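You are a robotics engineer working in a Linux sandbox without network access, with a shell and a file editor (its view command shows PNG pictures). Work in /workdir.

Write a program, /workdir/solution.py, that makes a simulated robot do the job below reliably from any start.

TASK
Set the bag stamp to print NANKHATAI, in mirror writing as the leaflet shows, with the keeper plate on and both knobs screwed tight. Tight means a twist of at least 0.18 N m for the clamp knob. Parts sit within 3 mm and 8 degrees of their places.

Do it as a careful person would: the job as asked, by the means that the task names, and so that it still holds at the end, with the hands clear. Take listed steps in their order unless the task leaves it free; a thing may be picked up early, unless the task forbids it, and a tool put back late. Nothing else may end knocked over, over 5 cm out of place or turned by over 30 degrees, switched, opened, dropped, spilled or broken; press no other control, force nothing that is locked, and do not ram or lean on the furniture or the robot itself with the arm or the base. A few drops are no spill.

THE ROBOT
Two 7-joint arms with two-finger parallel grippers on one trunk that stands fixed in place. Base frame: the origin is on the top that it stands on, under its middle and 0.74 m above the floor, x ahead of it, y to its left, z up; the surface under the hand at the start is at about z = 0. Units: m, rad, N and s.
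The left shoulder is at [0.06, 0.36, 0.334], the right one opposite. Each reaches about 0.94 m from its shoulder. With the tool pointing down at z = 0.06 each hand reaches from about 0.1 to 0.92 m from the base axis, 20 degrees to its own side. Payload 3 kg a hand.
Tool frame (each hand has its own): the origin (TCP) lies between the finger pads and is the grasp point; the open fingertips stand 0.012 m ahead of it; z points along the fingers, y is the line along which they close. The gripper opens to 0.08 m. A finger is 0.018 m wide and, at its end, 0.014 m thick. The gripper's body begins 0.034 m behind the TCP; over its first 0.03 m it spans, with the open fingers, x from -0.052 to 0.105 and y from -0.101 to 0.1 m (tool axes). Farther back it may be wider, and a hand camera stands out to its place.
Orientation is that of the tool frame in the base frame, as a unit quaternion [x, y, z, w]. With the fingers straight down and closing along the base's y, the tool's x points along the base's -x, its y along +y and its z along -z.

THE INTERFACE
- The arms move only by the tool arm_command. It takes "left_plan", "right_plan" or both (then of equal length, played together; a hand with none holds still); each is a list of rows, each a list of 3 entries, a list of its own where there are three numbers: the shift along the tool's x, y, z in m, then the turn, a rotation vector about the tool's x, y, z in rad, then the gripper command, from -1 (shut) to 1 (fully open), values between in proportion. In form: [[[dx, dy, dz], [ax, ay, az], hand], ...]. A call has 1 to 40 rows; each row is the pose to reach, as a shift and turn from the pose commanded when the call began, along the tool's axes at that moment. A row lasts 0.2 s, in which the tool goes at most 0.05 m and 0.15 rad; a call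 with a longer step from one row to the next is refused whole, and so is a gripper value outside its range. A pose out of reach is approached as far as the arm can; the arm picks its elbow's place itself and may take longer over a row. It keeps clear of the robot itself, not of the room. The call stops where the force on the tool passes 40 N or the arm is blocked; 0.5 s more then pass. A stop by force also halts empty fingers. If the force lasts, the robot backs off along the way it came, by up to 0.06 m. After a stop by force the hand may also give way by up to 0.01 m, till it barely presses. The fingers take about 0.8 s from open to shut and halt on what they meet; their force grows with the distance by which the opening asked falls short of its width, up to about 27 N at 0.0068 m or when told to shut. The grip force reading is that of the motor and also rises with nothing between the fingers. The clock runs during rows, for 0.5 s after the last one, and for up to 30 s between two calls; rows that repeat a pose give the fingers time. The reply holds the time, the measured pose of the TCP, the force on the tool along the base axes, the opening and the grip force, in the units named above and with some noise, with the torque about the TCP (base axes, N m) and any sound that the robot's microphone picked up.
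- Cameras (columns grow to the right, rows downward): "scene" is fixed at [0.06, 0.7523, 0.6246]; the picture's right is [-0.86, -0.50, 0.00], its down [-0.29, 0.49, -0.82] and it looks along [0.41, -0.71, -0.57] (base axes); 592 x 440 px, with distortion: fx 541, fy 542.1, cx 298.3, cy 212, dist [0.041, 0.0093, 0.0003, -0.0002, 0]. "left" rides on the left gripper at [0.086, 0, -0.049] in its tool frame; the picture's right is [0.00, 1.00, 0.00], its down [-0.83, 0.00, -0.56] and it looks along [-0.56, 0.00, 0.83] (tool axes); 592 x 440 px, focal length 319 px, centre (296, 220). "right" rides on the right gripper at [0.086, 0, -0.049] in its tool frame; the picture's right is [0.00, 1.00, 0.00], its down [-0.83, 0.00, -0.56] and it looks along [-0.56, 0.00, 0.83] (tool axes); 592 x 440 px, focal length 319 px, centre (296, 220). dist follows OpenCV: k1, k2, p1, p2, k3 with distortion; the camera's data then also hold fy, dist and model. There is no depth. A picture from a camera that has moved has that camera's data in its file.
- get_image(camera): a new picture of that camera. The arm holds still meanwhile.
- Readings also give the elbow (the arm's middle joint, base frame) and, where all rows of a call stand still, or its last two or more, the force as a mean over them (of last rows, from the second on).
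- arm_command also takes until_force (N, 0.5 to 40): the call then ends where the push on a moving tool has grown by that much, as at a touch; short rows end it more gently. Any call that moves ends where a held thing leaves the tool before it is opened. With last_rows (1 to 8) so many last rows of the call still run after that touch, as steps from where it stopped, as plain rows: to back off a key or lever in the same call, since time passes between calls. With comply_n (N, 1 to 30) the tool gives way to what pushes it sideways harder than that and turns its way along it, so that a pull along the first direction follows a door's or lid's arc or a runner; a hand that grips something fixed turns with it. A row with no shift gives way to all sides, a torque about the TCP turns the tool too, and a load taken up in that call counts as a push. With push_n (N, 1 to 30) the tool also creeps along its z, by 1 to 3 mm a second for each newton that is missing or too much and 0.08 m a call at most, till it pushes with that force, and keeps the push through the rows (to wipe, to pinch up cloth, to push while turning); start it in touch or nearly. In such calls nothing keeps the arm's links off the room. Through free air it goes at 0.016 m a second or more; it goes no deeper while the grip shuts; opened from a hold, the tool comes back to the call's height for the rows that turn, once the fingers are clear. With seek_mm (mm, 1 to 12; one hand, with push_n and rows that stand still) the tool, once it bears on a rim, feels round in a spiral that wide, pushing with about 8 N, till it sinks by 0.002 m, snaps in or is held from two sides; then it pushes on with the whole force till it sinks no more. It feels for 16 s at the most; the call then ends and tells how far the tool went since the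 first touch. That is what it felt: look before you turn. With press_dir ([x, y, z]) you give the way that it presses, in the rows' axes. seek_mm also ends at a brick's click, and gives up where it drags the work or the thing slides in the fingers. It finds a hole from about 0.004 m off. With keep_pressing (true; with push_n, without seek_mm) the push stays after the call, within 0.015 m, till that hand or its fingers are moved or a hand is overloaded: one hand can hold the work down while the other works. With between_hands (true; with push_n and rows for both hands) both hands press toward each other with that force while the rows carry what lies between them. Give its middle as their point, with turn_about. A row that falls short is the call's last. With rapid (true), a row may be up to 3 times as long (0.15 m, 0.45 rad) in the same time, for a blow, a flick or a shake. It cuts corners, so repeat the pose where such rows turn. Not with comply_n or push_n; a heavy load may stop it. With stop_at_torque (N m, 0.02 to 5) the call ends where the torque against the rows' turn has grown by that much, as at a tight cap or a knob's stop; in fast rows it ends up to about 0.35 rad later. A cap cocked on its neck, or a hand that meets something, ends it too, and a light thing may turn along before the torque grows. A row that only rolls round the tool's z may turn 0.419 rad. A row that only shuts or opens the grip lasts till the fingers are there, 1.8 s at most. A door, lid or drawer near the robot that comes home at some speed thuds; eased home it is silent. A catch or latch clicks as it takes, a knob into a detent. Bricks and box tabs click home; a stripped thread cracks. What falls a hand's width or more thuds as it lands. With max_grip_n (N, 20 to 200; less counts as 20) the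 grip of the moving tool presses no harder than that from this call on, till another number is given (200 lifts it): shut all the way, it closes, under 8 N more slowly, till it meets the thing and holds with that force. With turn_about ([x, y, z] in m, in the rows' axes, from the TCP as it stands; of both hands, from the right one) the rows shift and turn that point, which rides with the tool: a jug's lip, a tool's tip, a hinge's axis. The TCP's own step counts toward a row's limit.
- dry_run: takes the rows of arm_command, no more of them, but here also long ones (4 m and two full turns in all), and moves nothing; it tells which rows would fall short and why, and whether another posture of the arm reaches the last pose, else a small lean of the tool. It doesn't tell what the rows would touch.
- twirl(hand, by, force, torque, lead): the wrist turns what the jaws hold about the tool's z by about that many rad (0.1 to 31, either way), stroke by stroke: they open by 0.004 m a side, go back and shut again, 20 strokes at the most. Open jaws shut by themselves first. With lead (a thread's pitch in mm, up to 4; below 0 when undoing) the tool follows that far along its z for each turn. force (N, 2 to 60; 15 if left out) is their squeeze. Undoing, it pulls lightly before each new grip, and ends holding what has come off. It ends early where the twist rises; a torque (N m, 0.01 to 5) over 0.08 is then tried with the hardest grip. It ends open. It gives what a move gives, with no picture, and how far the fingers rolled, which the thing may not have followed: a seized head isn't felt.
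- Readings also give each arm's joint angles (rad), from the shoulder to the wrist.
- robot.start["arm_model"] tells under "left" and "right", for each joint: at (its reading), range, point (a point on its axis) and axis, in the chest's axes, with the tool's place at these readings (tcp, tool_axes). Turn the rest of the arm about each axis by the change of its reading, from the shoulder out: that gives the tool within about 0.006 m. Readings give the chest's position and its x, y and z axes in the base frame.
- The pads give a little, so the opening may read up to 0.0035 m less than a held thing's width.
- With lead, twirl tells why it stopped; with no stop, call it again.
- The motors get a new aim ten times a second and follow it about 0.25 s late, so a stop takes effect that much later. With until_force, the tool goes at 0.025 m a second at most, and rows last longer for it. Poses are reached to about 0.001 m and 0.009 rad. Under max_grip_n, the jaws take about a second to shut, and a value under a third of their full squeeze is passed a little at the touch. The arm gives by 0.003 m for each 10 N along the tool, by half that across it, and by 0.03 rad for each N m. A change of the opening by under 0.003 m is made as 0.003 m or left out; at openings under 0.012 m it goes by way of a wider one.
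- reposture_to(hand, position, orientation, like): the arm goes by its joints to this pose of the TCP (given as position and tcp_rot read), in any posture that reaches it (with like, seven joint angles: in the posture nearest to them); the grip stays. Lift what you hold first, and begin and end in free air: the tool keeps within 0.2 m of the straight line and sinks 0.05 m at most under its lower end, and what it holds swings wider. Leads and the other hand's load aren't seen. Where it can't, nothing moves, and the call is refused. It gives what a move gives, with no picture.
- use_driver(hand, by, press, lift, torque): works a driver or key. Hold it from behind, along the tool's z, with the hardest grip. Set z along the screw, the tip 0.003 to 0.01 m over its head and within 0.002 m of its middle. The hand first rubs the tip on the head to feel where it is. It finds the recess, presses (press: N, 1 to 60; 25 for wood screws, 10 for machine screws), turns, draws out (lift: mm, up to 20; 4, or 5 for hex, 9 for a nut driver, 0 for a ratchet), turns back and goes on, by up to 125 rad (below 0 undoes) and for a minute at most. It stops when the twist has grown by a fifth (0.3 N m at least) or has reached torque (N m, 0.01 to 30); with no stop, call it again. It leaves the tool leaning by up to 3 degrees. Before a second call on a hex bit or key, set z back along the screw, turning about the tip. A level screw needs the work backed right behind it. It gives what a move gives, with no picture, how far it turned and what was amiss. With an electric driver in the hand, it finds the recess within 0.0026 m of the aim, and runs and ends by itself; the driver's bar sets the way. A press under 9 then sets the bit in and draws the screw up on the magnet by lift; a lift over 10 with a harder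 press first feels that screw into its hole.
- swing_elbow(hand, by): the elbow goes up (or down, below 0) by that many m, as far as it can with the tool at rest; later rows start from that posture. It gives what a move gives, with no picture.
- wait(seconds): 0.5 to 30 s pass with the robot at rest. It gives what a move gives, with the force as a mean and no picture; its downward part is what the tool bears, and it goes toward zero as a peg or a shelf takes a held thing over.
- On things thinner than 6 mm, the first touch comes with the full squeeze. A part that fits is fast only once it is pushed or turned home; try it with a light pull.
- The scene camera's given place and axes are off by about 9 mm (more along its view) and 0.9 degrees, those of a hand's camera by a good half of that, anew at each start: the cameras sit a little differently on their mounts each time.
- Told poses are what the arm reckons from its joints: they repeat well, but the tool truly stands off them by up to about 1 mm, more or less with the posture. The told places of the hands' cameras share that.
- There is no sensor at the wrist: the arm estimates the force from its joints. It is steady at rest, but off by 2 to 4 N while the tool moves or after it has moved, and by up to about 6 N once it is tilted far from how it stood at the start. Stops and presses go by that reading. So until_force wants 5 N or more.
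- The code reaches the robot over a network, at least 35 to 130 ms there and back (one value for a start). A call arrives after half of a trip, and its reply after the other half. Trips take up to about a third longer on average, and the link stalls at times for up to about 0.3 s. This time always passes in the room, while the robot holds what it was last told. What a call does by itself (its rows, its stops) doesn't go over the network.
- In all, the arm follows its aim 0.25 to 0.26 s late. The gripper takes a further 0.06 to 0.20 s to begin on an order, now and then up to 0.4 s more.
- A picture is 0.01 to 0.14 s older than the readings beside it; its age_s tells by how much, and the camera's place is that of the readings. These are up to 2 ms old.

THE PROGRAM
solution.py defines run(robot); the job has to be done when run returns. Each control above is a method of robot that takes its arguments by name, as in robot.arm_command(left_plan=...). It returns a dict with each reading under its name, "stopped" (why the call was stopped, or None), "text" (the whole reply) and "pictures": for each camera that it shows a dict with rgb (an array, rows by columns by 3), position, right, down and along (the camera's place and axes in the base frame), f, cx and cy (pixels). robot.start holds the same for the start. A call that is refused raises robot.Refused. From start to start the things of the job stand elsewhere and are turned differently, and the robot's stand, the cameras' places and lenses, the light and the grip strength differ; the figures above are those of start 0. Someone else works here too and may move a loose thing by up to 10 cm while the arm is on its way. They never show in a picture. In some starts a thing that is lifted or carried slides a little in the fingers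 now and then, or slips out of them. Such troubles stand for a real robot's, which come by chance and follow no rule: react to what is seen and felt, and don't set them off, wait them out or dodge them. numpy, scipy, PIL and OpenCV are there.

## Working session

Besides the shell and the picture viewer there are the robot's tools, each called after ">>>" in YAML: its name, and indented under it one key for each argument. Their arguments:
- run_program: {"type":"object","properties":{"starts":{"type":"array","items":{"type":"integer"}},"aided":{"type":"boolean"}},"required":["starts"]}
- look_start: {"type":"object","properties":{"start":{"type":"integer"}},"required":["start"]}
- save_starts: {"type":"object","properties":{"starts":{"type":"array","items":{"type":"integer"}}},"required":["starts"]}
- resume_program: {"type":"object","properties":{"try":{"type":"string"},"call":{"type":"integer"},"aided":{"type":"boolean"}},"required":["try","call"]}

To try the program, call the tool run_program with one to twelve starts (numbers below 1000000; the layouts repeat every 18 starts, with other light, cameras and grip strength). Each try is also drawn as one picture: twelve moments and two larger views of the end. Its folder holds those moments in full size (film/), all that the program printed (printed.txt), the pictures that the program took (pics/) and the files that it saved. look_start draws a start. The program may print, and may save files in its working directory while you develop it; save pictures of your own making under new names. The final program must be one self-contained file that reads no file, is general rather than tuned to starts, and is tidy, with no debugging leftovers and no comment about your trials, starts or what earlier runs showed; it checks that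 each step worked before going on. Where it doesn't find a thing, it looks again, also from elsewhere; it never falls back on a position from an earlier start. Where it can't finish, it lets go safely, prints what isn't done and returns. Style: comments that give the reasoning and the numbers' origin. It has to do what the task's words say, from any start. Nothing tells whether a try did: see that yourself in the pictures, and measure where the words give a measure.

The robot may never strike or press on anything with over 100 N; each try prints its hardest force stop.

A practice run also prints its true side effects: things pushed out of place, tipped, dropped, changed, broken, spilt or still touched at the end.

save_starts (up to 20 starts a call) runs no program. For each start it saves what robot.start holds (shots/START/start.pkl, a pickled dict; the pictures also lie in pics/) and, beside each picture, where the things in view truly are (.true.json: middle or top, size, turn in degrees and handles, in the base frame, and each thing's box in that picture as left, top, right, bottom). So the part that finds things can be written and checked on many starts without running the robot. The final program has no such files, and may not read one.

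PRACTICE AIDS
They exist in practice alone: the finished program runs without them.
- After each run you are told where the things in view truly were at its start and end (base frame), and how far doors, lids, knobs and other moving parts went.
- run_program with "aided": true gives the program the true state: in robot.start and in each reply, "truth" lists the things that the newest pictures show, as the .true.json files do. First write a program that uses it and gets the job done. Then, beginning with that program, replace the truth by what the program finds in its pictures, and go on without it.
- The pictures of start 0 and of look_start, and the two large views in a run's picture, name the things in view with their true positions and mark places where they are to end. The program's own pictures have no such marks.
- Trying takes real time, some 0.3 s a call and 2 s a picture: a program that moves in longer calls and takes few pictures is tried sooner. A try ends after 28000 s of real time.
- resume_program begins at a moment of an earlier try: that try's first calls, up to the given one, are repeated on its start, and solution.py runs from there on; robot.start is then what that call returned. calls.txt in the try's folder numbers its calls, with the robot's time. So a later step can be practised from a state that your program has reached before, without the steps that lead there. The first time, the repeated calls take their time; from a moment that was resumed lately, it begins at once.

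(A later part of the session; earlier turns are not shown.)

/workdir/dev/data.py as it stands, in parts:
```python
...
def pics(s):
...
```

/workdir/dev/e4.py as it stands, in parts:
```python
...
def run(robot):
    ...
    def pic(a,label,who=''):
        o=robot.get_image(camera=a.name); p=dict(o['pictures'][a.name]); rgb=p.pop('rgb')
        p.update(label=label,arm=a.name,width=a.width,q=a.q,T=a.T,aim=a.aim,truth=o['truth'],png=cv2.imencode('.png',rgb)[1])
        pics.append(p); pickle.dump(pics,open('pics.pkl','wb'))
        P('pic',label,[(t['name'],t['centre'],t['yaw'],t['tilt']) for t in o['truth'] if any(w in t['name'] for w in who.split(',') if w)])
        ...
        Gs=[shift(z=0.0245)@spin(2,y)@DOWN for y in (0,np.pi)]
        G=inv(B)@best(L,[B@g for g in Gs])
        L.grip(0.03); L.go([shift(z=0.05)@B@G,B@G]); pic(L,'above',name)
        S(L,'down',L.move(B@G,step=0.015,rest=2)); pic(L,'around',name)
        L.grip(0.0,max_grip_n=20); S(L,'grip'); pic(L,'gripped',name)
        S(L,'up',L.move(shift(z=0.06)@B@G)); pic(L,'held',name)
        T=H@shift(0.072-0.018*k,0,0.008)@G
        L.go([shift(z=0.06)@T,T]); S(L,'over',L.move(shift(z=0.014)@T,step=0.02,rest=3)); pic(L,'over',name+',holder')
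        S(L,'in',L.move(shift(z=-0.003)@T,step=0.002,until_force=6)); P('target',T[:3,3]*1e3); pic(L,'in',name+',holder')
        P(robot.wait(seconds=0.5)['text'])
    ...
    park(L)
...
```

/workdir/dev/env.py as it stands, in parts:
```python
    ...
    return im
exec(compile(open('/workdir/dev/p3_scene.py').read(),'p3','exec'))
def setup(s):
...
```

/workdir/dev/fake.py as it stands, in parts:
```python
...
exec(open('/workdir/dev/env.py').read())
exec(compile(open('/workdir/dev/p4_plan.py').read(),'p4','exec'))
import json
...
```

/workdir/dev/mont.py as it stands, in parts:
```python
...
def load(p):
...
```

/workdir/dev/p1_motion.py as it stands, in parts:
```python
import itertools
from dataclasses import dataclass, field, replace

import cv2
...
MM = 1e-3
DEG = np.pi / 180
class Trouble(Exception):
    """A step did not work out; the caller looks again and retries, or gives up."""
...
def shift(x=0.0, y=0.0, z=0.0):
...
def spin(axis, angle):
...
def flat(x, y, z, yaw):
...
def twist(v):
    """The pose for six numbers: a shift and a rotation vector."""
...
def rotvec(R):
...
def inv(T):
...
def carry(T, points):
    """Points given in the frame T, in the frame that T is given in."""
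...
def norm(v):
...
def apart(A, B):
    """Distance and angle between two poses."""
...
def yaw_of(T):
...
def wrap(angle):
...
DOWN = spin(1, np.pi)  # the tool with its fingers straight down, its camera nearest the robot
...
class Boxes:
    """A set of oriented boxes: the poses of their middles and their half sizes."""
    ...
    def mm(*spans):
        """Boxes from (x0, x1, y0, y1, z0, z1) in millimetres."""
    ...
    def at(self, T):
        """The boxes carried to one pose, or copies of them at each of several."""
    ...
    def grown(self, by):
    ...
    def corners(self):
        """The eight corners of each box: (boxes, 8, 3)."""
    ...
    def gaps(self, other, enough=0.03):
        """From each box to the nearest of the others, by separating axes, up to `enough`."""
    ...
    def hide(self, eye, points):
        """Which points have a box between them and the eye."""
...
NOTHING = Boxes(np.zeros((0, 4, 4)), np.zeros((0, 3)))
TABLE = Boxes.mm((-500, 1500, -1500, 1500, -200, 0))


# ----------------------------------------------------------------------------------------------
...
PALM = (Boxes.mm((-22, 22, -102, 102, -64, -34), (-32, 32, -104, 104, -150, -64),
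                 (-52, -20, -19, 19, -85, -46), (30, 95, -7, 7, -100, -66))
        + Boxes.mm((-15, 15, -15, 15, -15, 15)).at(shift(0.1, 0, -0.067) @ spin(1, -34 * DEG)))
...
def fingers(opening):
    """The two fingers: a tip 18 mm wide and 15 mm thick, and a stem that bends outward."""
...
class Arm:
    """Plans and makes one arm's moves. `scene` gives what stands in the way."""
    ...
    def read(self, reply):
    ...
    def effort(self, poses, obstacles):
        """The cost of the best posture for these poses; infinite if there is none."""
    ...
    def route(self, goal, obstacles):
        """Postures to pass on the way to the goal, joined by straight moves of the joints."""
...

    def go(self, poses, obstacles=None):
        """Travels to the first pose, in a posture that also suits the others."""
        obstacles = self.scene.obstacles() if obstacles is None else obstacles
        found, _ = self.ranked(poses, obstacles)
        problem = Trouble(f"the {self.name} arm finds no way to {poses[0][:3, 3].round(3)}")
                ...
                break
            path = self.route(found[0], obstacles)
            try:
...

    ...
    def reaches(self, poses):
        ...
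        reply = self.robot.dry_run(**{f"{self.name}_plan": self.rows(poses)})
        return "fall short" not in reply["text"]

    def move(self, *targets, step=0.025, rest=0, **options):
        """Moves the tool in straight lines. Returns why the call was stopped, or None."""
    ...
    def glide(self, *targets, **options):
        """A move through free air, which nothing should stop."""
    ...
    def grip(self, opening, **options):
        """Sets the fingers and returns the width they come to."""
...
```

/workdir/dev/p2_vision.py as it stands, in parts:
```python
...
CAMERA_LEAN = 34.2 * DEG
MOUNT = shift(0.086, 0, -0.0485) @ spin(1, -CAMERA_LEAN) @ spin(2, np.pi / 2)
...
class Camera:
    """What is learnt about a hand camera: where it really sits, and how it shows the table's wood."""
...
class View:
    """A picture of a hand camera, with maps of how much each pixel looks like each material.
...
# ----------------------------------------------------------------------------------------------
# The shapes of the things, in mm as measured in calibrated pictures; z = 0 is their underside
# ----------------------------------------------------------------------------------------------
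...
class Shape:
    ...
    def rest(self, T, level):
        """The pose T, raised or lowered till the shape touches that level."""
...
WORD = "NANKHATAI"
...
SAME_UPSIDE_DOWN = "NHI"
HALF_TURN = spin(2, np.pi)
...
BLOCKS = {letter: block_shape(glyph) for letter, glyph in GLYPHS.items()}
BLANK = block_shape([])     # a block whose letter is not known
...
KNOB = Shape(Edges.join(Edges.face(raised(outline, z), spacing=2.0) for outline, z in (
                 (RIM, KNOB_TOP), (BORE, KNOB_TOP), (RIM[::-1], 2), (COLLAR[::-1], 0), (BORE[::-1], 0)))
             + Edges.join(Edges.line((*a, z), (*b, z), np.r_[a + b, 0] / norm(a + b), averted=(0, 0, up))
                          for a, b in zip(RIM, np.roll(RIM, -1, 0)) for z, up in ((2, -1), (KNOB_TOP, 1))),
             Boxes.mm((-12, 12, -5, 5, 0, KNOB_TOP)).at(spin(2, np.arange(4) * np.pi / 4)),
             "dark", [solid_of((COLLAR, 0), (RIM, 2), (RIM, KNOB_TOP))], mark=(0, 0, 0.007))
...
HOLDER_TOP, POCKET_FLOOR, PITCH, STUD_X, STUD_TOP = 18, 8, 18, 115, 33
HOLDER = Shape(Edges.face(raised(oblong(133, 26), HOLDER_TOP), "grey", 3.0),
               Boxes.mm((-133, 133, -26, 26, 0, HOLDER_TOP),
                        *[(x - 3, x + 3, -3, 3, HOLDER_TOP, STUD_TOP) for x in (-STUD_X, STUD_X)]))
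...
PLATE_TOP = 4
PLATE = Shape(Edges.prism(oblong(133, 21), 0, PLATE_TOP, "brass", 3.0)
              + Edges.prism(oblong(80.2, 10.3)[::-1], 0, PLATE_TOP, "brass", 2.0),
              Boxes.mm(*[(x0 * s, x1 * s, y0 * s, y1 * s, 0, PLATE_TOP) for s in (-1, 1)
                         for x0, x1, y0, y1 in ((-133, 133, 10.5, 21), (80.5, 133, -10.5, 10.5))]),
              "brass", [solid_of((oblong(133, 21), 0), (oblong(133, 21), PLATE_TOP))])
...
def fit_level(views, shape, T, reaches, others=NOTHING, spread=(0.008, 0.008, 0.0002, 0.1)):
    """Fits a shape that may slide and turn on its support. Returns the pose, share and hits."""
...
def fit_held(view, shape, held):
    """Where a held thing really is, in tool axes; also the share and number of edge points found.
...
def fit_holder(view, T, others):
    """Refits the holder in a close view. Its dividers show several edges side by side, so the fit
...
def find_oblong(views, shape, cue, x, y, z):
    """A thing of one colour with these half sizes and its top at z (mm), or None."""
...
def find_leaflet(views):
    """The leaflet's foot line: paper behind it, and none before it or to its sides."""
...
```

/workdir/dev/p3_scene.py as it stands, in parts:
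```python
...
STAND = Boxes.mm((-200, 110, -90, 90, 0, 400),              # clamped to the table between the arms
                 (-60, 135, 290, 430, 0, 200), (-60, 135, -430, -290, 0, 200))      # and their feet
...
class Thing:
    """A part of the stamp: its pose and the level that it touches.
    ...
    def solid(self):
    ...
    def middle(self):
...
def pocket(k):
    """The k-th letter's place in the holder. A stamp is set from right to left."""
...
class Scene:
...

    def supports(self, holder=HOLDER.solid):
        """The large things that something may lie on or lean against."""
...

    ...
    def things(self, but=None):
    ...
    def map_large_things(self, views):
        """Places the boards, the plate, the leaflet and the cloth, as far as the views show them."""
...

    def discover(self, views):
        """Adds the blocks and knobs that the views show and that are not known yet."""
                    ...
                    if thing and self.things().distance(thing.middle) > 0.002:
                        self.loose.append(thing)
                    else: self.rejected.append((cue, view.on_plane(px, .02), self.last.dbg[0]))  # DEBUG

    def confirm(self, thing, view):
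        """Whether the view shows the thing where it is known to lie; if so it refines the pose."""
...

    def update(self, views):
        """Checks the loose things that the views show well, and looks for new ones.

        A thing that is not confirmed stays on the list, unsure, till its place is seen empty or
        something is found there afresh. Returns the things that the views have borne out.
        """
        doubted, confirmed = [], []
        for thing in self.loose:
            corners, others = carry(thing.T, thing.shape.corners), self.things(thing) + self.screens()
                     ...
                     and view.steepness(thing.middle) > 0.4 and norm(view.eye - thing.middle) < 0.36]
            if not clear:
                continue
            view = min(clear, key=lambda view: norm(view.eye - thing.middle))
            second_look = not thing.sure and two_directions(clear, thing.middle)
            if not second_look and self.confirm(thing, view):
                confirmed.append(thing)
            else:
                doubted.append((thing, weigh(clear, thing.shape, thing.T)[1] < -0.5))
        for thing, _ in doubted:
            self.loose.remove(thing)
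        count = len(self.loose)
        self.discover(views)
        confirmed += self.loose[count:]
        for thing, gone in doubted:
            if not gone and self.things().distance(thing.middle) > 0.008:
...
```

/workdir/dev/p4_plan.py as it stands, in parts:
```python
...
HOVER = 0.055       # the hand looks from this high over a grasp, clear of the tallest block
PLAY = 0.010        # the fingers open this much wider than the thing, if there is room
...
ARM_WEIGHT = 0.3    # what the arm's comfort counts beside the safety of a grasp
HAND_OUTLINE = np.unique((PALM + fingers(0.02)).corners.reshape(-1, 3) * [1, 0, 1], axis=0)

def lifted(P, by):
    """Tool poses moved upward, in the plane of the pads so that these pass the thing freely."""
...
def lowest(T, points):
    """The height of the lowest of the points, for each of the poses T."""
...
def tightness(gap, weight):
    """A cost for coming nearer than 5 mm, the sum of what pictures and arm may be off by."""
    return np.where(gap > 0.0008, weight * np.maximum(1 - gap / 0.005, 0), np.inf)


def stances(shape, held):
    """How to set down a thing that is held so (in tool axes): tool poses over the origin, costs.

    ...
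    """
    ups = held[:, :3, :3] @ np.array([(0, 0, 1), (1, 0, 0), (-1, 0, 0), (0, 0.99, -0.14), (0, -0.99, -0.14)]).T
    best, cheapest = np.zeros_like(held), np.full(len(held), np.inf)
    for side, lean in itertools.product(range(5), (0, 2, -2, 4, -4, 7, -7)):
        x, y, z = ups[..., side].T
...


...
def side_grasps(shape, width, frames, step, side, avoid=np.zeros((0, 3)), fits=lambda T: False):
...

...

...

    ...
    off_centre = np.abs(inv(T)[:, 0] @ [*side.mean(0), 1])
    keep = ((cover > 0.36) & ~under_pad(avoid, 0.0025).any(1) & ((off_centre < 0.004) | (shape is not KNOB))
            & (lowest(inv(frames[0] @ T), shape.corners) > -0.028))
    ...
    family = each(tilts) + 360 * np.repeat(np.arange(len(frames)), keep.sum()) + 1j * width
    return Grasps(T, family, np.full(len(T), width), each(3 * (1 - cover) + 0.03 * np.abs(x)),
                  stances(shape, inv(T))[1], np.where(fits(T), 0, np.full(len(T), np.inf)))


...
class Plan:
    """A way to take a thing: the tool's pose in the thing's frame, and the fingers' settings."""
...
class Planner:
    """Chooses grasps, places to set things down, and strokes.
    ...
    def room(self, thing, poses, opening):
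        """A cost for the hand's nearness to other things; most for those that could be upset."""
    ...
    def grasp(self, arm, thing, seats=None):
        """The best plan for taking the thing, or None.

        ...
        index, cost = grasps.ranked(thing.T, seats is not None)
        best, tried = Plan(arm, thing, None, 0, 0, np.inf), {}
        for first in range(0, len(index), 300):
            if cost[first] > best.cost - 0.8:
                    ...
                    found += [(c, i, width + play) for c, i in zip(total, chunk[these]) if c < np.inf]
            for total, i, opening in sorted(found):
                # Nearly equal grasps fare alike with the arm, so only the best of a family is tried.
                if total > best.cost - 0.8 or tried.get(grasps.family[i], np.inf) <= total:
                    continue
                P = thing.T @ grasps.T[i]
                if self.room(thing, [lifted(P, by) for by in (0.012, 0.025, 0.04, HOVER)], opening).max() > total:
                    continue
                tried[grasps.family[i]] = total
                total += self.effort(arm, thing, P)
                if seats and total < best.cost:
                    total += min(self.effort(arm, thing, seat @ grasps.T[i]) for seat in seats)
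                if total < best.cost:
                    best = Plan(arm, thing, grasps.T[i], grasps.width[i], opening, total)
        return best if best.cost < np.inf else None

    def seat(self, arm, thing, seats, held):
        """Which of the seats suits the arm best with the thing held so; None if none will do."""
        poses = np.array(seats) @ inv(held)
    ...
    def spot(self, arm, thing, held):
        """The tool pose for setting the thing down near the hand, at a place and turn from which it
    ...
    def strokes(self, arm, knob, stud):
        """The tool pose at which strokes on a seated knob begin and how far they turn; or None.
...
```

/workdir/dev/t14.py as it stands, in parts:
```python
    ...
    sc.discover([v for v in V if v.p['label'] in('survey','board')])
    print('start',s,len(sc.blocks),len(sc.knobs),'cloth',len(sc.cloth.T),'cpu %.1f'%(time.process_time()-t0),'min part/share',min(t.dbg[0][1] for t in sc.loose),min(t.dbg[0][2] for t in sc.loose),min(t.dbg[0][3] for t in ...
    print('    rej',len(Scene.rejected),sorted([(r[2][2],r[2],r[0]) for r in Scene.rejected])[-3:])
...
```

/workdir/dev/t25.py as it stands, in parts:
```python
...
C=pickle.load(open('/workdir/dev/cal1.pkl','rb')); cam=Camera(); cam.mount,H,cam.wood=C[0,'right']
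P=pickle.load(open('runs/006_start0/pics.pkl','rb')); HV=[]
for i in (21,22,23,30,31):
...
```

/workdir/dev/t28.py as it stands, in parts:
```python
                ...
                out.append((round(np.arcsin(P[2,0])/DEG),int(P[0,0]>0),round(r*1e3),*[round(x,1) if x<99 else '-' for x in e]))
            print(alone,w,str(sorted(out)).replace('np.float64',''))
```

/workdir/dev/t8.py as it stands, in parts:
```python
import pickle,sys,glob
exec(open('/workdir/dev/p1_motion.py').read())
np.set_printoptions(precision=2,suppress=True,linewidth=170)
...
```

```bash
cd /workdir && python3 - <<'EOF'
s=open('dev/p4_plan.py').read()
old=s[s.index("            for total, i, opening in sorted(found):"):s.index("        return best if best.cost < np.inf else None")]
new='''            for total, i, opening in sorted(found):
                # Nearly equal grasps fare alike with the arm, so only the best of a family is tried;
                # but close to the arm's own column a few millimetres decide.
                P = thing.T @ grasps.T[i]
                out = min(norm(P[:2, 3] - arm.chain.shoulder[:2]), 0.2)
                if total > best.cost - 0.8 or any(cheaper <= total and out < before + 0.003
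                                                  for cheaper, before in tried[grasps.family[i]]):
                    continue
                if self.room(thing, [lifted(P, by) for by in (0.012, 0.025, 0.04, HOVER)], opening).max() > total:
                    continue
                tried[grasps.family[i]].append((total, out))
                total += self.effort(arm, thing, P)
                if seats and total < best.cost:
                    total += min(self.effort(arm, thing, seat @ grasps.T[i]) for seat in seats)
                if total < best.cost:
                    best = Plan(arm, thing, grasps.T[i], grasps.width[i], opening, total)
'''
s=s.replace(old,new).replace("np.inf), {}\n","np.inf), defaultdict(list)\n").replace("cover > 0.36","cover > 0.27")
s=s.replace("each(3 * (1 - cover) + 0.03 * np.abs(x))","each(1.5 / cover - 1.5 + 0.03 * np.abs(x))")
open('dev/p4_plan.py','w').write(s)
s=open('dev/p1_motion.py').read()
s=s.replace("import itertools\n","import itertools\nfrom collections import defaultdict\n")
s=s.replace('''    def go(self, poses, obstacles=None):
        """Travels to the first pose, in a posture that also suits the others."""
        obstacles = self.scene.obstacles() if obstacles is None else obstacles
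''','''    def go(self, poses):
        """Travels to the first pose, in a posture that also suits the others."""
        obstacles = self.scene.obstacles()
''').replace("path = self.route(found[0], obstacles)","path = self.route(found[0], obstacles + CLUTTER)")
s=s.replace('''TABLE = Boxes.mm((-500, 1500, -1500, 1500, -200, 0))
''','''TABLE = Boxes.mm((-500, 1500, -1500, 1500, -200, 0))
CLUTTER = Boxes.mm((100, 1500, -1500, 1500, 0, 35))     # where a block may have been put unseen
''')
open('dev/p1_motion.py','w').write(s)
EOF
cat > dev/p5_task.py <<'EOF'


# ----------------------------------------------------------------------------------------------
# The job
# ----------------------------------------------------------------------------------------------

TOUCH = 7           # N: a contact, as against the 2 to 4 N that the force reading is off in motion
TORQUE = 0.3        # N m: well over the 0.18 asked for, since the wrist only estimates it
THREAD = 0.006      # a knob meets the thread this far above its seat
SPARES = "LE"
ALL_ROUND = np.arange(0, 360, 30) * DEG
HAND_WIDTH = {"cream": 0.019, "dark": 0.025, "brass": 0.042}


@dataclass(eq=False)
class Place:
    """Where a part goes, in the holder's frame.

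    `jam` is how far above its seat a part may stop and still have gone in; a part that sits on top
    of the dividers, the letters or the stud stops at least 2 mm higher.
    """
    name: str
    shape: Shape
    seats: list
    jam: float

    def takes(self, thing):
        return thing.shape is self.shape and (thing.upright or self.shape is PLATE)


def places():
    both_ways = lambda T: [T, T @ HALF_TURN]
    letters = [Place(f"letter {k + 1} ({letter})", BLOCKS[letter],
                     both_ways(pocket(k))[:1 + (letter in SAME_UPSIDE_DOWN)], 0.006)
               for k, letter in enumerate(WORD)]
    plate = Place("the keeper plate", PLATE, both_ways(shift(z=HOLDER_TOP * MM)), 0.011)
    knobs = [Place(f"knob {k + 1}", KNOB, [shift(x * MM, 0, (HOLDER_TOP + PLATE_TOP) * MM + THREAD)], 0.003)
             for k, x in enumerate((STUD_X, -STUD_X))]
    return letters + [plate] + knobs


def viewpoint(point, distance, yaw, tilt):
    """The tool pose from which the hand camera looks at the point, this far off the vertical."""
    R = spin(2, yaw) @ DOWN @ spin(1, CAMERA_LEAN - tilt)
    return shift(*(np.array(point) - carry(R @ MOUNT, [0, 0, distance]))) @ R


class Job:
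    def __init__(self, robot):
        self.robot, self.scene = robot, Scene()
        self.planner = Planner(self.scene)
        self.left, self.right = (Arm(robot, name, self.scene) for name in ("left", "right"))
        self.left.other, self.right.other = self.right, self.left
        self.cameras = {"left": Camera(), "right": Camera()}
        self.arm = self.left        # the one at work; the other waits aside
        self.carried = None         # the thing in its hand,
        self.held = None            # and that thing's pose in tool axes
        self.missed = []            # points where something was lost sight of

    # Arms

    def arms_for(self, point):
        return (self.left, self.right) if point[1] > -0.04 else (self.right, self.left)

    def park(self, arm):
        side = np.sign(arm.chain.shoulder[1])
        aside = shift(0.34, 0.52 * side, 0.42) @ spin(2, 0.5 * side) @ DOWN
        if apart(arm.T, aside)[0] > 0.01:
            arm.go([aside])

    def use(self, arm):
        self.arm = arm.other
        self.park(arm.other)
        self.arm = arm

    def lower(self, P):
        """Comes down to the pose P or to a touch. Returns how far above P the tool has stopped."""
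        arm = self.arm
        above = lambda: arm.T[2, 3] - P[2, 3]
        # The arm stops a quarter of a second late, so the last 20 mm go at 10 mm a second.
        stopped = above() > 0.024 and arm.move(lifted(P, 0.02), step=0.005, until_force=TOUCH)
        stopped = stopped or arm.move(P, step=0.002, until_force=TOUCH)
        log("lower", stopped, "above %.1f" % (above() / MM), arm.force)  # DEBUG
        return above()

    def rise(self):
        """Lifts the hand straight up till it and its load are clear of everything on the table."""
        arm = self.arm
        low = (PALM + fingers(arm.width) + arm.load).at(arm.T).corners[..., 2].min()
        if low < HOVER:
            # Slowly at first, so that what the fingers brush isn't dragged along.
            start = arm.aim
            arm.glide(*[lifted(start, by) for by in (0.003, 0.008, 0.016, max(HOVER + 0.005 - low, 0.03))])

    # Looking

    def picture(self):
        # The arm takes about a second after a move to settle within 0.1 mm.
        self.arm.read(self.robot.wait(seconds=0.5))
        name = self.arm.name
        return View(self.robot.get_image(camera=name)["pictures"][name], self.cameras[name],
                    fingers(self.arm.width))

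    def look(self, arm, point, distance, tilt, yaws=ALL_ROUND):
        """A list with a view of the point, from the one of these sides that suits the arm best; an
        empty list if it can take none of them."""
        self.use(arm)
        obstacles, screens = self.scene.obstacles(), self.scene.screens() + STAND
        options = []
        for yaw in yaws:
            P = viewpoint(point, distance, yaw, tilt * DEG)
            hand = (PALM + fingers(arm.opening) + arm.load).at(P)
            if (hand.gaps(obstacles + CLUTTER).min() > 0.015
                    and not screens.hide((P @ MOUNT)[:3, 3], np.array([point]) + [0, 0, 0.02])[0]):
                options.append((arm.effort([P], obstacles), P))
        for cost, P in sorted(options, key=lambda option: option[0])[:2]:
            try:
                if cost < np.inf:
                    arm.go([P])
                    return [self.picture()]
            except Trouble as trouble:
                print(trouble)
        return []

    def look_twice(self, point, distance, tilts=(8, 36)):
        """Two views of the point from different sides, by whichever arm can take them."""
        views = []
        for arm in (self.arm,) if self.carried else self.arms_for(point):
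            for tilt in (*tilts, 22, 45):
                sights = [(view.eye - point) / norm(view.eye - point) for view in views]
                yaws = [yaw for yaw in ALL_ROUND
                        if all(-(viewpoint(point, 1, yaw, tilt * DEG) @ MOUNT)[:3, 2] @ sight < np.cos(33 * DEG)
                               for sight in sights)]
                views += self.look(arm, point, distance, tilt, yaws)
                if len(views) == 2:
                    return views
        return views

    def overview(self, x=0.36, distance=0.335):
        """Views that cover the whole width of the table from high up."""
        sweep = ((self.left, 0.42), (self.left, 0.18), (self.right, -0.02), (self.right, -0.22), (self.right, -0.42))
        return [view for arm, y in sweep for view in self.look(arm, (x, y, 0), distance, 10, [0])]

    def survey(self):
        """Finds the holder, calibrates the cameras on it, and then finds everything else."""
        scene = self.scene
        for arm in (self.left, self.right):
            arm.glide(shift(z=max(0.38 - arm.T[2, 3], 0)) @ arm.aim, step=0.045)
        views = []
        for x in (0.36, 0.42, 0.3):
            views += self.overview(x)
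            scene.holder, scene.leaflet = find_oblong(views, HOLDER, "grey", 133, 26, HOLDER_TOP), find_leaflet(views)
            if scene.holder is not None and scene.leaflet is not None:
                break
        else:
            raise Trouble("the holder or the leaflet is nowhere to be seen")
        # The holder is alike at both ends. As in the leaflet, the letters' tops point away.
        if scene.holder[0, 1] < 0:
            scene.holder = scene.holder @ HALF_TURN
        for arm in (self.right, self.left):
            self.calibrate(arm)
        scene.map_large_things(views)
        scene.discover(views)

    def calibrate(self, arm):
        camera = self.cameras[arm.name]
        for attempt in range(3):
            T, camera.mount = self.scene.holder, MOUNT
            sides = ((0, 5, 0.2), (45, 34, 0.22), (90, 30, 0.19), (180, 15, 0.2), (225, 20, 0.2), (270, 10, 0.17))
            views = [view for yaw, tilt, distance in sides for view in self.look(
                arm, carry(T, [0, 0, 0.017]), distance, tilt, yaw_of(T) + np.array([yaw, yaw + 15]) * DEG)]
            if len(views) > 3:
                T, share = calibrate(camera, views, T)
                log("calibrated", arm.name, len(views), share, (inv(MOUNT) @ camera.mount)[:3, 3] / MM)  # DEBUG
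                if share > 0.7:
                    self.scene.holder = T
                    return
            self.find_holder()
        raise Trouble(f"the {arm.name} camera's pictures of the holder don't agree")

    def find_holder(self):
        """Looks for the holder afresh, round where it was."""
        scene = self.scene
        views = self.look_twice(carry(scene.holder, [0, 0, 0.017]), 0.32, (8, 28))
        if any(place.shape is PLATE for place in scene.fitted):
            T = find_plate(views)
        else:
            T = find_oblong(views, HOLDER, "grey", 133, 26, HOLDER_TOP)
        if T is None:
            raise Trouble("the holder is not to be seen")
        turn = wrap(2 * (yaw_of(T) - yaw_of(scene.holder))) / 2
        scene.holder = fit_level(views, HOLDER, flat(*T[:2, 3], 0, yaw_of(scene.holder) + turn), [8, 4, 2])[0]

    def find_plate(self):
        scene = self.scene
        T = find_plate(self.look_twice(scene.plate.middle, 0.3, (8, 30))) if scene.plate else None
        T = find_plate(self.overview()) if T is None else T
        if T is None:
            raise Trouble("the plate is not to be seen")
        scene.plate = Thing(PLATE, T, sure=True)

    def inspect(self, thing):
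        """Looks closely at a thing, and with it at the doubtful ones round it."""
        scene = self.scene
        near = [other.middle for other in scene.doubtful() if norm(other.middle - thing.middle) < 0.08]
        point, looks = thing.middle if thing.looks else np.mean(near + [thing.middle], 0), thing.looks
        thing.sure = False
        scene.update(self.look_twice(point, (0.19, 0.15, 0.22)[looks % 3], ((8, 36), (30, 30), (20, 40))[looks % 3]))
        for other in scene.loose:
            if norm(other.middle - thing.middle) < 0.015:
                other.looks = looks + 1

    def search(self, wide):
        """Looks for missing things: round where they were lost, or else all over the table."""
        scene = self.scene
        while self.missed and not scene.complete():
            point = self.missed.pop()
            scene.update(self.look_twice(np.r_[point[:2], 0.01], 0.27))
        self.missed = []
        for x, y in itertools.product((0.28, 0.48), np.arange(0.5, -0.6, -0.2) if wide else []):
            if not scene.complete():
                scene.update(self.look(self.arms_for((x, y))[0], (x, y, 0.01), 0.27, 15))

    # Handling

    def take(self, plan):
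        """Picks the thing up, after a last look from just above it."""
        arm, thing, scene = plan.arm, plan.thing, self.scene
        log("take", thing, thing.middle, plan)  # DEBUG
        self.use(arm)
        arm.grip(plan.opening)
        P = thing.T @ plan.grasp
        self.planner.failed.append((arm, P))
        arm.go([lifted(P, HOVER), P])
        if not scene.still_there(thing, self.picture()):
            self.missed.append(thing.middle)
            raise Trouble(f"the {thing} isn't where it was")
        P = thing.T @ plan.grasp
        if self.planner.room(thing, [P, lifted(P, 0.02)], plan.opening).max() == np.inf:
            raise Trouble(f"there is no room to take the {thing} that way")
        arm.glide(lifted(P, 0.045))
        thing.sure = False
        if self.lower(P) > 0.002:
            raise Trouble(f"the hand met something over the {thing}")
        # The pads give, so the width reads up to 3.5 mm short.
        if not -0.0035 < arm.grip(0) - plan.width < 0.002:
            arm.grip(plan.opening)
            raise Trouble(f"the fingers didn't shut on the {thing} as they should")
        self.planner.failed.pop()
        scene.remove(thing)
        self.carried, self.width = thing, plan.width
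        self.hold(inv(plan.grasp))
        self.rise()

    def hold(self, held):
        self.held, self.arm.load = held, self.carried.shape.solid.at(held)

    def check_load(self, view):
        """Measures how the thing sits in the hand."""
        if self.arm.width < self.width - 0.004:
            raise Trouble(f"the {self.carried} has slipped out of the hand")
        held, share, hits = fit_held(view, self.carried.shape, self.held)
        log("held", self.carried, round(share, 2), hits, (held - self.held)[:3, 3] / MM, rotvec(held @ inv(self.held)) / DEG)  # DEBUG
        if share > 0.5 and hits > 15:
            self.hold(held)
        return share > 0.5 and hits > 15

    def release(self, T, level, play=PLAY):
        """Lets go of the thing, which should then lie at T, and looks whether it does."""
        arm, thing = self.arm, self.carried
        arm.grip(arm.width + play)
        self.carried, arm.load = None, NOTHING
        thing.T, thing.level, thing.leans, thing.sure, thing.looks = T, level, False, False, 0
        self.scene.add(thing)
        self.rise()
        thing.sure = self.scene.still_there(thing, self.picture())
        if not thing.sure:
            self.missed.append(thing.middle)

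    def put_down(self):
        """Sets the carried thing down on a free place, upright if the grasp allows."""
        arm, thing = self.arm, self.carried
        for _ in range(4):
            self.check_load(self.picture())
            found = self.planner.spot(arm, thing, self.held)
            if found is None:
                raise Trouble(f"there is no place to set the {thing} down")
            P, level = found
            log("put down", thing, P[:3, 3], "tilt", np.arcsin(P[2, 0]) / DEG)  # DEBUG
            self.planner.failed.append((arm, P))
            arm.go([lifted(P, HOVER), P])
            self.planner.failed.pop()
            before = self.held
            self.check_load(self.picture())
            if apart(before, self.held)[1] < 3 * DEG:
                break
        P = shift(z=level - lowest(P @ self.held, thing.shape.corners)) @ P
        self.lower(lifted(P, -0.0015))
        self.release(settled(thing.shape, arm.T @ self.held, level), level)

    def check_holder(self, view):
        """Refits the holder in a close view; tells whether it is still there."""
        scene = self.scene
        T, share, hits = fit_holder(view, scene.holder, scene.things() + self.arm.load.grown(0.001).at(view.tool))
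        log("holder", round(share, 2), hits, (inv(scene.holder) @ T)[:3, 3] / MM, (yaw_of(T) - yaw_of(scene.holder)) / DEG)  # DEBUG
        if share > 0.55 and hits > 40:
            scene.holder = T
        return share > 0.55 and hits > 40

    def insert(self, place):
        """Brings the carried part over its place, measures both, and lowers it in."""
        arm, thing, scene = self.arm, self.carried, self.scene
        for attempt in range(5):
            seats = self.seats(arm, place)
            k = self.planner.seat(arm, thing, seats, self.held)
            if k is None:
                break
            seat = inv(scene.holder) @ seats[k]
            goal = lambda: scene.holder @ seat @ inv(self.held)
            arm.go([lifted(goal(), HOVER), goal()])
            if thing.shape is PLATE:
                # The plate hides the holder from straight above.
                arm.glide(shift(*scene.holder[:3, 1] * -0.07) @ arm.aim)
            view = self.picture()
            if not self.check_load(view):
                break
            if not self.check_holder(view):
                self.find_holder()
                continue
            P = goal()
            arm.glide(lifted(P, HOVER), lifted(P, 0.04))
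            if self.lower(lifted(P, -0.001)) - 0.001 < place.jam:
                return self.release(scene.holder @ seat, (scene.holder @ seat)[2, 3], 0.008)
            print(f"{place.name} did not go in")
            self.rise()
        raise Trouble(f"{place.name} won't go in with this grasp")

    def seats(self, arm, place):
        """The poses in which the part may be set in. A knob goes on where its strokes begin."""
        seats = [self.scene.holder @ seat for seat in place.seats]
        if place.shape is not KNOB:
            return seats
        found = self.planner.strokes(arm, self.carried, seats[0][:3, 3] + [0, 0, 0.008])
        if found is None:
            raise Trouble(f"the {arm.name} hand has no room to turn {place.name}")
        turn = yaw_of(found[0]) - yaw_of(inv(self.held))
        return [flat(*seats[0][:3, 3], turn)]

    def shift_aside(self, things):
        """Stands up or moves the one of these things that is easiest to take; False if none can be."""
        for choice in (0, 1):
            plans = [self.planner.grasp(self.arms_for(thing.middle)[choice], thing) for thing in things]
            if any(plans):
                self.take(min(filter(None, plans), key=lambda plan: plan.cost))
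                self.put_down()
                return True
        return False

    # Steps

    def recover(self):
        """Frees the hand after trouble, and sets down what it may still hold."""
        arm = self.arm
        if self.carried and arm.read(self.robot.wait(seconds=0.5)) and arm.width < self.width - 0.004:
            print(f"the {self.carried} was lost on the way")
            self.missed.append(arm.T[:3, 3])
            self.carried, arm.load = None, NOTHING
        self.rise()
        if self.carried:
            self.put_down()

    def advance(self, place):
        """Makes one move toward getting a part into this place."""
        scene = self.scene
        self.search(wide=False)
        doubtful = scene.doubtful()
        if doubtful:
            return self.inspect(min(doubtful, key=lambda thing: norm(thing.middle - self.arm.T[:3, 3])))
        if place.shape is PLATE and not (scene.plate and scene.plate.sure):
            return self.find_plate()
        if scene.note_fitted(place):
            return None
        movable = [thing for thing in scene.loose if not (thing.letter and thing.letter in SPARES)]
        if self.shift_aside([thing for thing in scene.loose if scene.on_holder(thing)]):
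            return None
        ready = [thing for thing in scene.loose + [scene.plate] if thing and place.takes(thing)]
        seats = [] if place.shape is KNOB else [scene.holder @ seat for seat in place.seats]
        for choice in (0, 1):
            plans = [self.planner.grasp(self.arms_for(thing.middle)[choice], thing, seats) for thing in ready]
            if any(plans):
                self.take(min(filter(None, plans), key=lambda plan: plan.cost))
                self.insert(place)
                return scene.note_fitted(place)
        # A part that stands too close to others is moved; one that lies is stood up and then read.
        wanted = ready or [thing for thing in movable if thing.shape.cue == place.shape.cue and not thing.upright]
        neighbours = [thing for thing in movable
                      if any(0 < norm(thing.middle - other.middle) < 0.09 for other in wanted)]
        if self.shift_aside(wanted) or self.shift_aside(neighbours):
            return None
        for thing in scene.loose:
            thing.sure, thing.looks = False, min(thing.looks, 2)
        self.search(wide=True)
        raise Trouble(f"nothing can be taken for {place.name}")

    def fit(self, place):
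        troubles = 0
        for _ in range(60):
            try:
                self.recover()
                if place in self.scene.fitted:
                    return
                self.advance(place)
            except Trouble as trouble:
                print(trouble)
                troubles += 1
                if troubles > 12:
                    break
        raise Trouble(f"{place.name} could not be fitted")


def run(robot):
    job = Job(robot)
    job.survey()
    for place in places()[:11]:
        job.fit(place)
        print(place.name, "is on")
    job.park(job.arm)
EOF
python3 - <<'EOF'
s=open('/workdir/dev/p3_scene.py').read()
s=s.replace('''    def supports(self, holder=HOLDER.solid):''','''    def complete(self):
        """Whether all parts are accounted for: the word's letters, two spare ones and two knobs."""
        return len(self.loose) + sum(place.shape is not PLATE for place in self.fitted) >= len(WORD) + 4

    def doubtful(self):
        """The things whose pose or letter wants a closer look, and hasn't had three."""
        return [thing for thing in self.loose if thing.looks < 3
                and (not thing.sure or thing.is_block and thing.upright and not thing.letter)]

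    def add(self, thing):
        if thing.shape is PLATE:
            self.plate = thing
        else:
            self.loose.append(thing)

    def remove(self, thing):
        if thing is self.plate:
            self.plate = None
        else:
            self.loose.remove(thing)

    def on_holder(self, thing):
        """Whether the thing is on the holder, or so near that it would be in the fingers' way."""
        return thing.solid.gaps(HOLDER.solid.at(self.holder)).min() < 0.015

    def note_fitted(self, place):
        """Counts a part as fitted if it has been seen sitting in this place."""
        for thing, seat in itertools.product(self.loose + [self.plate], place.seats):
            if thing and thing.sure and thing.shape is place.shape:
                distance, angle = apart(thing.T, self.holder @ seat)
                if distance < 0.002 and (angle < 6 * DEG or thing.shape is KNOB and thing.upright):
                    self.remove(thing)
                    thing.T, self.fitted[place] = seat, thing
                    return True
        return False

    def supports(self, holder=HOLDER.solid):''')
s=s.replace('''    def update(self, views):''','''    def still_there(self, thing, view):
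        """Brings all that the view shows up to date; tells whether this thing is where it was."""
        if thing.shape is PLATE:
            T, share, hits = fit_level([view], PLATE, thing.T, [10, 6, 3, 2], self.things(thing))
            self.checks.append((str(thing), round(share, 2), hits, round(apart(T, thing.T)[0] / MM, 1)))  # DEBUG
            thing.sure = share > 0.55 and hits > 40
            thing.T = T if thing.sure else thing.T
            self.update([view])
            return thing.sure
        there = self.confirm(thing, view)
        self.update([view], but=thing if there else None)
        thing.sure &= there
        return there

    def update(self, views, but=None):''')
s=s.replace('''        something is found there afresh. Returns the things that the views have borne out.
        """
        doubted, confirmed = [], []
''','''        something is found there afresh.
        """
        doubted = []
''')
s=s.replace('''            if not clear:
                continue
''','''            if not clear or thing is but:
                continue
''')
s=s.replace('''            if not second_look and self.confirm(thing, view):
                confirmed.append(thing)
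            else:
                doubted''','''            if second_look or not self.confirm(thing, view):
                doubted''')
s=s.replace('''        count = len(self.loose)
        self.discover(views)
        confirmed += self.loose[count:]
''','''        self.discover(views)
''').replace('''                self.loose.append(thing)
        return confirmed
''','''                self.loose.append(thing)
''')
open('/workdir/dev/p3_scene.py','w').write(s)
s=open('/workdir/dev/p4_plan.py').read()
s=s.replace('''def stances(shape, held):''','''def settled(shape, T, level):
    """The pose into which a thing tips when it is let go so: the nearest way that it can rest."""
    up = RESTING[np.argmax(RESTING @ T[2, :3])]
    axis = np.cross(T[:3, :3] @ up, [0, 0, 1])
    about = shift(*shape.middle(T))
    return shape.rest(about @ twist(np.r_[0, 0, 0, axis]) @ inv(about) @ T, level)


def stances(shape, held):''')
s=s.replace("np.array([(0, 0, 1), (1, 0, 0), (-1, 0, 0), (0, 0.99, -0.14), (0, -0.99, -0.14)]).T","RESTING.T").replace("itertools.product(range(5), ","itertools.product(range(len(RESTING)), ")
s=s.replace("HAND_OUTLINE =","RESTING = np.array([(0, 0, 1), (1, 0, 0), (-1, 0, 0), (0, 0.99, -0.139), (0, -0.99, -0.139)])  # what may point up\nHAND_OUTLINE =",1)
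open('/workdir/dev/p4_plan.py','w').write(s)
EOF
cat > dev/p6_debug.py <<'EOF'


# ---- development only ----
import pickle, time, traceback, builtins
np.set_printoptions(precision=2, suppress=True, linewidth=200)
_LOG = open("log.txt", "w"); _D = dict(job=None, n=0, calls=0, t=0, truth={})
def log(*a):
    builtins.print(f"[{_D['calls']} {_D['t']:.0f}s]", *a, file=_LOG, flush=True)
def print(*a):
    log("PRINT", *a); builtins.print(*a)
def _plan(p):
    P = p.thing.T @ p.grasp
    return f"{p.arm.name} c{p.cost:.1f} w{p.width*1e3:.0f}/{p.opening*1e3:.0f} tilt {np.arcsin(P[2,0])/DEG:.0f} roll {np.arcsin(P[2,1])/DEG:.0f} at {(p.grasp[:3,3]*1e3).round(0)} low {lowest(P,HAND_OUTLINE)*1e3:.1f}"
Plan.__repr__ = _plan
def _err(th, truth):
    tr = [t for t in truth if "tilt" in t and ("block" in t["name"]) == th.is_block and ("plate" in t["name"]) == (th.shape is PLATE)]
    if not tr: return ""
    c = carry(th.T, [0, 0, .0155 if th.is_block else .002 if th.shape is PLATE else .006]); t = min(tr, key=lambda t: norm(c - t["centre"]))
    return f"<{t['name'][6:8]} t{t['tilt']} e{((c - t['centre'])*1e3).round(1)}>"
def _thing(th, truth):
    return f"{th}@{(th.middle*1e3).round(0)} t{np.arccos(th.T[2,2].clip(-1,1))/DEG:.0f}{'L'*th.leans}{'' if th.sure else '?'} {_err(th, truth)}"
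class _Robot:
    def __init__(s, r): s.r = r; s.start = r.start; s.Refused = r.Refused
    def __getattr__(s, name):
        def call(**k):
            try: o = getattr(s.r, name)(**k)
            except s.r.Refused as e: log("REFUSED", name, e); raise
            _D["calls"] += 1; _D["t"] = o.get("time", _D["t"])
            if name == "get_image":
                job = _D["job"]; p = dict(o["pictures"][k["camera"]]); rgb = p.pop("rgb"); cam = job.cameras[k["camera"]]
                _D["last"] = o.get("truth", [])
                for t in _D["last"]: _D["truth"][t["name"], tuple(t["centre"])] = t
                p.update(label=traceback.extract_stack()[-3].name, arm=k["camera"], width=job.arm.width, truth=o.get("truth"), png=cv2.imencode(".png", rgb)[1], mount=cam.mount, wood=cam.wood, state=_state(job))
                with open("pics.pkl", "ab") as f: pickle.dump(p, f)
                log("pic", _D["n"], p["label"], k["camera"]); _D["n"] += 1
            elif name == "dry_run":
                if "fall short" in o["text"]: log("DRY", o["text"])
            else:
                if o.get("stopped") and "until_force" not in k: log("STOPPED", name, o["stopped"])
                for line in o["text"].split("\n"):
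                    if "sound" in line or "heard" in line or "thud" in line: log("SOUND", line)
            return o
        return call
def _pack(th):
    return th and (next(k for k, s in {**BLOCKS, "blank": BLANK, "knob": KNOB, "plate": PLATE}.items() if s is th.shape), th.T, th.level, th.leans, th.sure, th.letter, th.looks)
def _state(job):
    sc = job.scene
    return dict(large={k: getattr(sc, k) for k in ("holder", "leaflet", "mat", "board")}, boxes={k: (getattr(sc, k).T, getattr(sc, k).half) for k in ("rests", "cloth")},
                plate=_pack(sc.plate), loose=[_pack(t) for t in sc.loose], fitted={p.name: _pack(t) for p, t in sc.fitted.items()}, carried=_pack(job.carried), held=job.held,
                cams={k: (c.mount, c.wood) for k, c in job.cameras.items()}, q=(job.left.q, job.right.q))
_init = Job.__init__
def _job(self, robot): _init(self, _Robot(robot)); _D["job"] = self
Job.__init__ = _job
def _wrap(name):
    f = getattr(Scene, name)
    def g(self, *a, **k):
        before = {id(t): t.sure for t in self.loose}; old = list(self.loose); t0 = time.process_time(); r = f(self, *a, **k)
        if name == "update" or not _D.get("seen"):
            _D["seen"] = 1; truth = _D["last"] if name == "update" and len(a[0]) == 1 else list(_D["truth"].values())
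            if Scene.checks: log("  checks", str(Scene.checks).replace("np.float64", "")); Scene.checks.clear()
            for t in self.loose:
                if before.get(id(t)) is None or before[id(t)] and not t.sure: log("  new " if id(t) not in before else "  doubt", _thing(t, truth), str(getattr(t, "dbg", "")[:3]).replace("np.float64", ""))
            gone = [t for t in old if t not in self.loose and self.things().distance(t.middle) > 0.004]
            if gone: log("  gone", [_thing(t, []) for t in gone])
            log("  count", len(self.blocks), len(self.knobs), len(self.fitted), "cpu %.1f" % (time.process_time() - t0))
        return r
    setattr(Scene, name, g)
_wrap("update"); _wrap("discover")
EOF
cat > build.sh <<'EOF'
#!/bin/sh
cd /workdir
if [ "$1" = final ]; then cat dev/p1_motion.py dev/p2_vision.py dev/p3_scene.py dev/p4_plan.py dev/p5_task.py | grep -v '# DEBUG' > solution.py
else cat dev/p1_motion.py dev/p2_vision.py dev/p3_scene.py dev/p4_plan.py dev/p5_task.py dev/p6_debug.py $1 > solution.py; fi
python3 -m py_compile solution.py
EOF
chmod +x build.sh; ./build.sh
```

```text
(no output)
```

>>> run_program:
  starts: [0,5]
  aided: true

```text
start 0: the program crashed; ended at 856 s after 625 calls; force stops 0; side effects: st block4 is still touched; picture: runs/009_start0/film.png
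truly, at the start (base frame, m): stamp holder middle [0.305, -0.105, 0.017], turned 152.0 degrees; letter n block middle [0.2, 0.206, 0.007], turned 52.0 degrees; letter a block middle [0.486, 0.326, 0.011], turned -71.0 degrees; letter n block middle [0.267, 0.27, 0.024], turned -124.0 degrees; letter k block middle [0.22, 0.095, 0.016], turned -93.0 degrees; letter h block middle [0.261, 0.116, 0.024], turned -32.0 degrees; letter a block middle [0.322, 0.355, 0.011], turned -164.0 degrees; letter t block middle [0.264, 0.31, 0.024], turned 10.0 degrees; letter a block middle [0.394, 0.063, 0.011], turned -174.0 degrees; letter i block middle [0.229, 0.291, 0.024], turned 174.0 degrees; keeper plate middle [0.363, -0.321, 0.022], turned -11.0 degrees; clamp knob middle [0.302, -0.248, 0.014], turned -153.0 degrees; clamp knob middle [0.275, -0.372, 0.014], turned -4.0 degrees; stamp leaflet middle [0.629, -0.112, 0.133], turned -89.0 degrees; letter l block middle [0.406, 0.236, 0.024], turned -91.0 degrees; keeper board middle [0.359, -0.34, 0.01], turned -101.0 degrees
truly, at the end (base frame, m): stamp holder middle [0.305, -0.105, 0.017], turned 152.0 degrees; letter h block middle [0.26, 0.125, 0.116], turned -40.0 degrees; letter a block middle [0.322, 0.379, 0.016], turned -110.0 degrees; letter t block middle [0.264, 0.31, 0.024], turned 10.0 degrees; letter a block middle [0.393, 0.048, 0.016], turned -50.0 degrees; letter i block middle [0.229, 0.291, 0.024], turned 174.0 degrees; keeper plate middle [0.363, -0.321, 0.022], turned -11.0 degrees; clamp knob middle [0.275, -0.372, 0.014], turned -4.0 degrees; letter e block middle [0.266, 0.187, 0.024], turned -91.0 degrees; letter board middle [0.336, 0.212, 0.004], turned -91.0 degrees; letter l block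 middle [0.406, 0.236, 0.024], turned -91.0 degrees; red towel middle [0.47, -0.584, 0.021], its own corners [[0.528, -0.678, 0.004], [0.454, -0.611, 0.001], [0.38, -0.579, 0.005], [0.515, -0.52, 0.007]], 20% lying open; stamp leaflet middle [0.629, -0.112, 0.133], turned -89.0 degrees
solution.py:1562: RuntimeWarning: divide by zero encountered in divide
  return Grasps(T, family, np.full(len(T), width), each(1.5 / cover - 1.5 + 0.03 * np.abs(x)),
the left arm can't take a posture: it found no way there; nothing moved
the left arm can't take a posture: it found no way there; nothing moved
letter 1 (N) is on
letter 2 (A) is on
the left arm can't take a posture: it found no way there; nothing moved
letter 3 (N) is on
letter 4 (K) is on
the left arm can't take a posture: it found no way there; nothing moved
the left arm can't take a posture: it found no way there; nothing moved
the left arm can't take a posture: it found no way there; nothing moved
the left arm can't take a posture: it found no way there; nothing moved
the left arm can't take a posture: it found no way there; nothing moved
the left arm can't take a posture: it found no way there; nothing moved
the left arm can't take a posture: it found no way there; nothing moved
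the left arm can't take a posture: it found no way there; nothing moved
the left arm can't take a posture: it found no way there; nothing moved
the left arm can't take a posture: it found no way there; nothing moved
the left arm can't take a posture: it found no way there; nothing moved
the left arm can't take a posture: it found no way there; nothing moved
the left arm can't take a posture: it found no way there; nothing moved
Traceback (most recent call last):
  File "solution.py", line 2160, in run
    job.fit(place)
    ~~~~~~~^^^^^^^
  File "solution.py", line 2153, in fit
    raise Trouble(f"{place.name} could not be fitted")
<run_path>.Trouble: letter 5 (H) could not be fitted

start 5: the program crashed; ended at 1380 s after 723 calls; force stops 0; side effects: none; picture: runs/009_start5/film.png
truly, at the start (base frame, m): stamp holder middle [0.309, 0.037, 0.017], turned 41.0 degrees; letter n block middle [0.298, 0.318, 0.024], turned 70.0 degrees; letter a block middle [0.321, 0.214, 0.024], turned 128.0 degrees; letter n block middle [0.381, 0.408, 0.024], turned 97.0 degrees; letter k block middle [0.417, 0.352, 0.007], turned 96.0 degrees; letter h block middle [0.332, 0.407, 0.024], turned 55.0 degrees; letter a block middle [0.186, 0.226, 0.024], turned -125.0 degrees; letter t block middle [0.237, 0.385, 0.024], turned -18.0 degrees; letter a block middle [0.38, 0.247, 0.024], turned -63.0 degrees; letter i block middle [0.382, 0.198, 0.024], turned -95.0 degrees; keeper plate middle [0.3, -0.201, 0.022], turned -3.0 degrees; clamp knob middle [0.339, -0.153, 0.014], turned -79.0 degrees; clamp knob middle [0.284, -0.347, 0.006], turned -114.0 degrees; stamp leaflet middle [0.568, 0.029, 0.133], turned -90.0 degrees; letter l block middle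 [0.351, 0.327, 0.024], turned -89.0 degrees; letter board middle [0.281, 0.301, 0.004], turned -89.0 degrees
truly, at the end (base frame, m): stamp holder middle [0.31, 0.037, 0.017], turned 41.0 degrees; letter n block middle [0.306, 0.29, 0.024], turned -139.0 degrees; letter a block middle [0.321, 0.214, 0.024], turned 128.0 degrees; letter n block middle [0.255, -0.01, 0.024], turned -137.0 degrees; letter h block middle [0.332, 0.407, 0.024], turned 55.0 degrees; letter a block middle [0.186, 0.226, 0.024], turned -125.0 degrees; letter t block middle [0.237, 0.385, 0.024], turned -18.0 degrees; letter a block middle [0.269, 0.002, 0.024], turned -138.0 degrees; keeper plate middle [0.3, -0.201, 0.022], turned -3.0 degrees; clamp knob middle [0.339, -0.153, 0.014], turned -79.0 degrees; clamp knob middle [0.284, -0.347, 0.006], turned -114.0 degrees; letter e block middle [0.211, 0.276, 0.024], turned -89.0 degrees; letter board middle [0.281, 0.301, 0.004], turned -89.0 degrees; letter l block middle [0.351, 0.327, 0.024], turned -89.0 degrees; stamp leaflet middle [0.568, 0.029, 0.133], turned -90.0 degrees; red towel middle [0.42, -0.484, 0.021], its own corners [[0.478, -0.578, 0.004], [0.404, -0.511, 0.001], [0.33, -0.479, 0.005], [0.465, -0.42, 0.007]], 20% lying open
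solution.py:1562: RuntimeWarning: divide by zero encountered in divide
  return Grasps(T, family, np.full(len(T), width), each(1.5 / cover - 1.5 + 0.03 * np.abs(x)),
letter 1 (N) is on
letter 2 (A) did not go in
letter 2 (A) did not go in
letter 2 (A) is on
the left arm can't take a posture: it found no way there; nothing moved
the left arm can't take a posture: it found no way there; nothing moved
Traceback (most recent call last):
  File "solution.py", line 2160, in run
    job.fit(place)
    ~~~~~~~^^^^^^^
  File "solution.py", line 2153, in fit
    raise Trouble(f"{place.name} could not be fitted")
<run_path>.Trouble: letter 3 (N) could not be fitted
```

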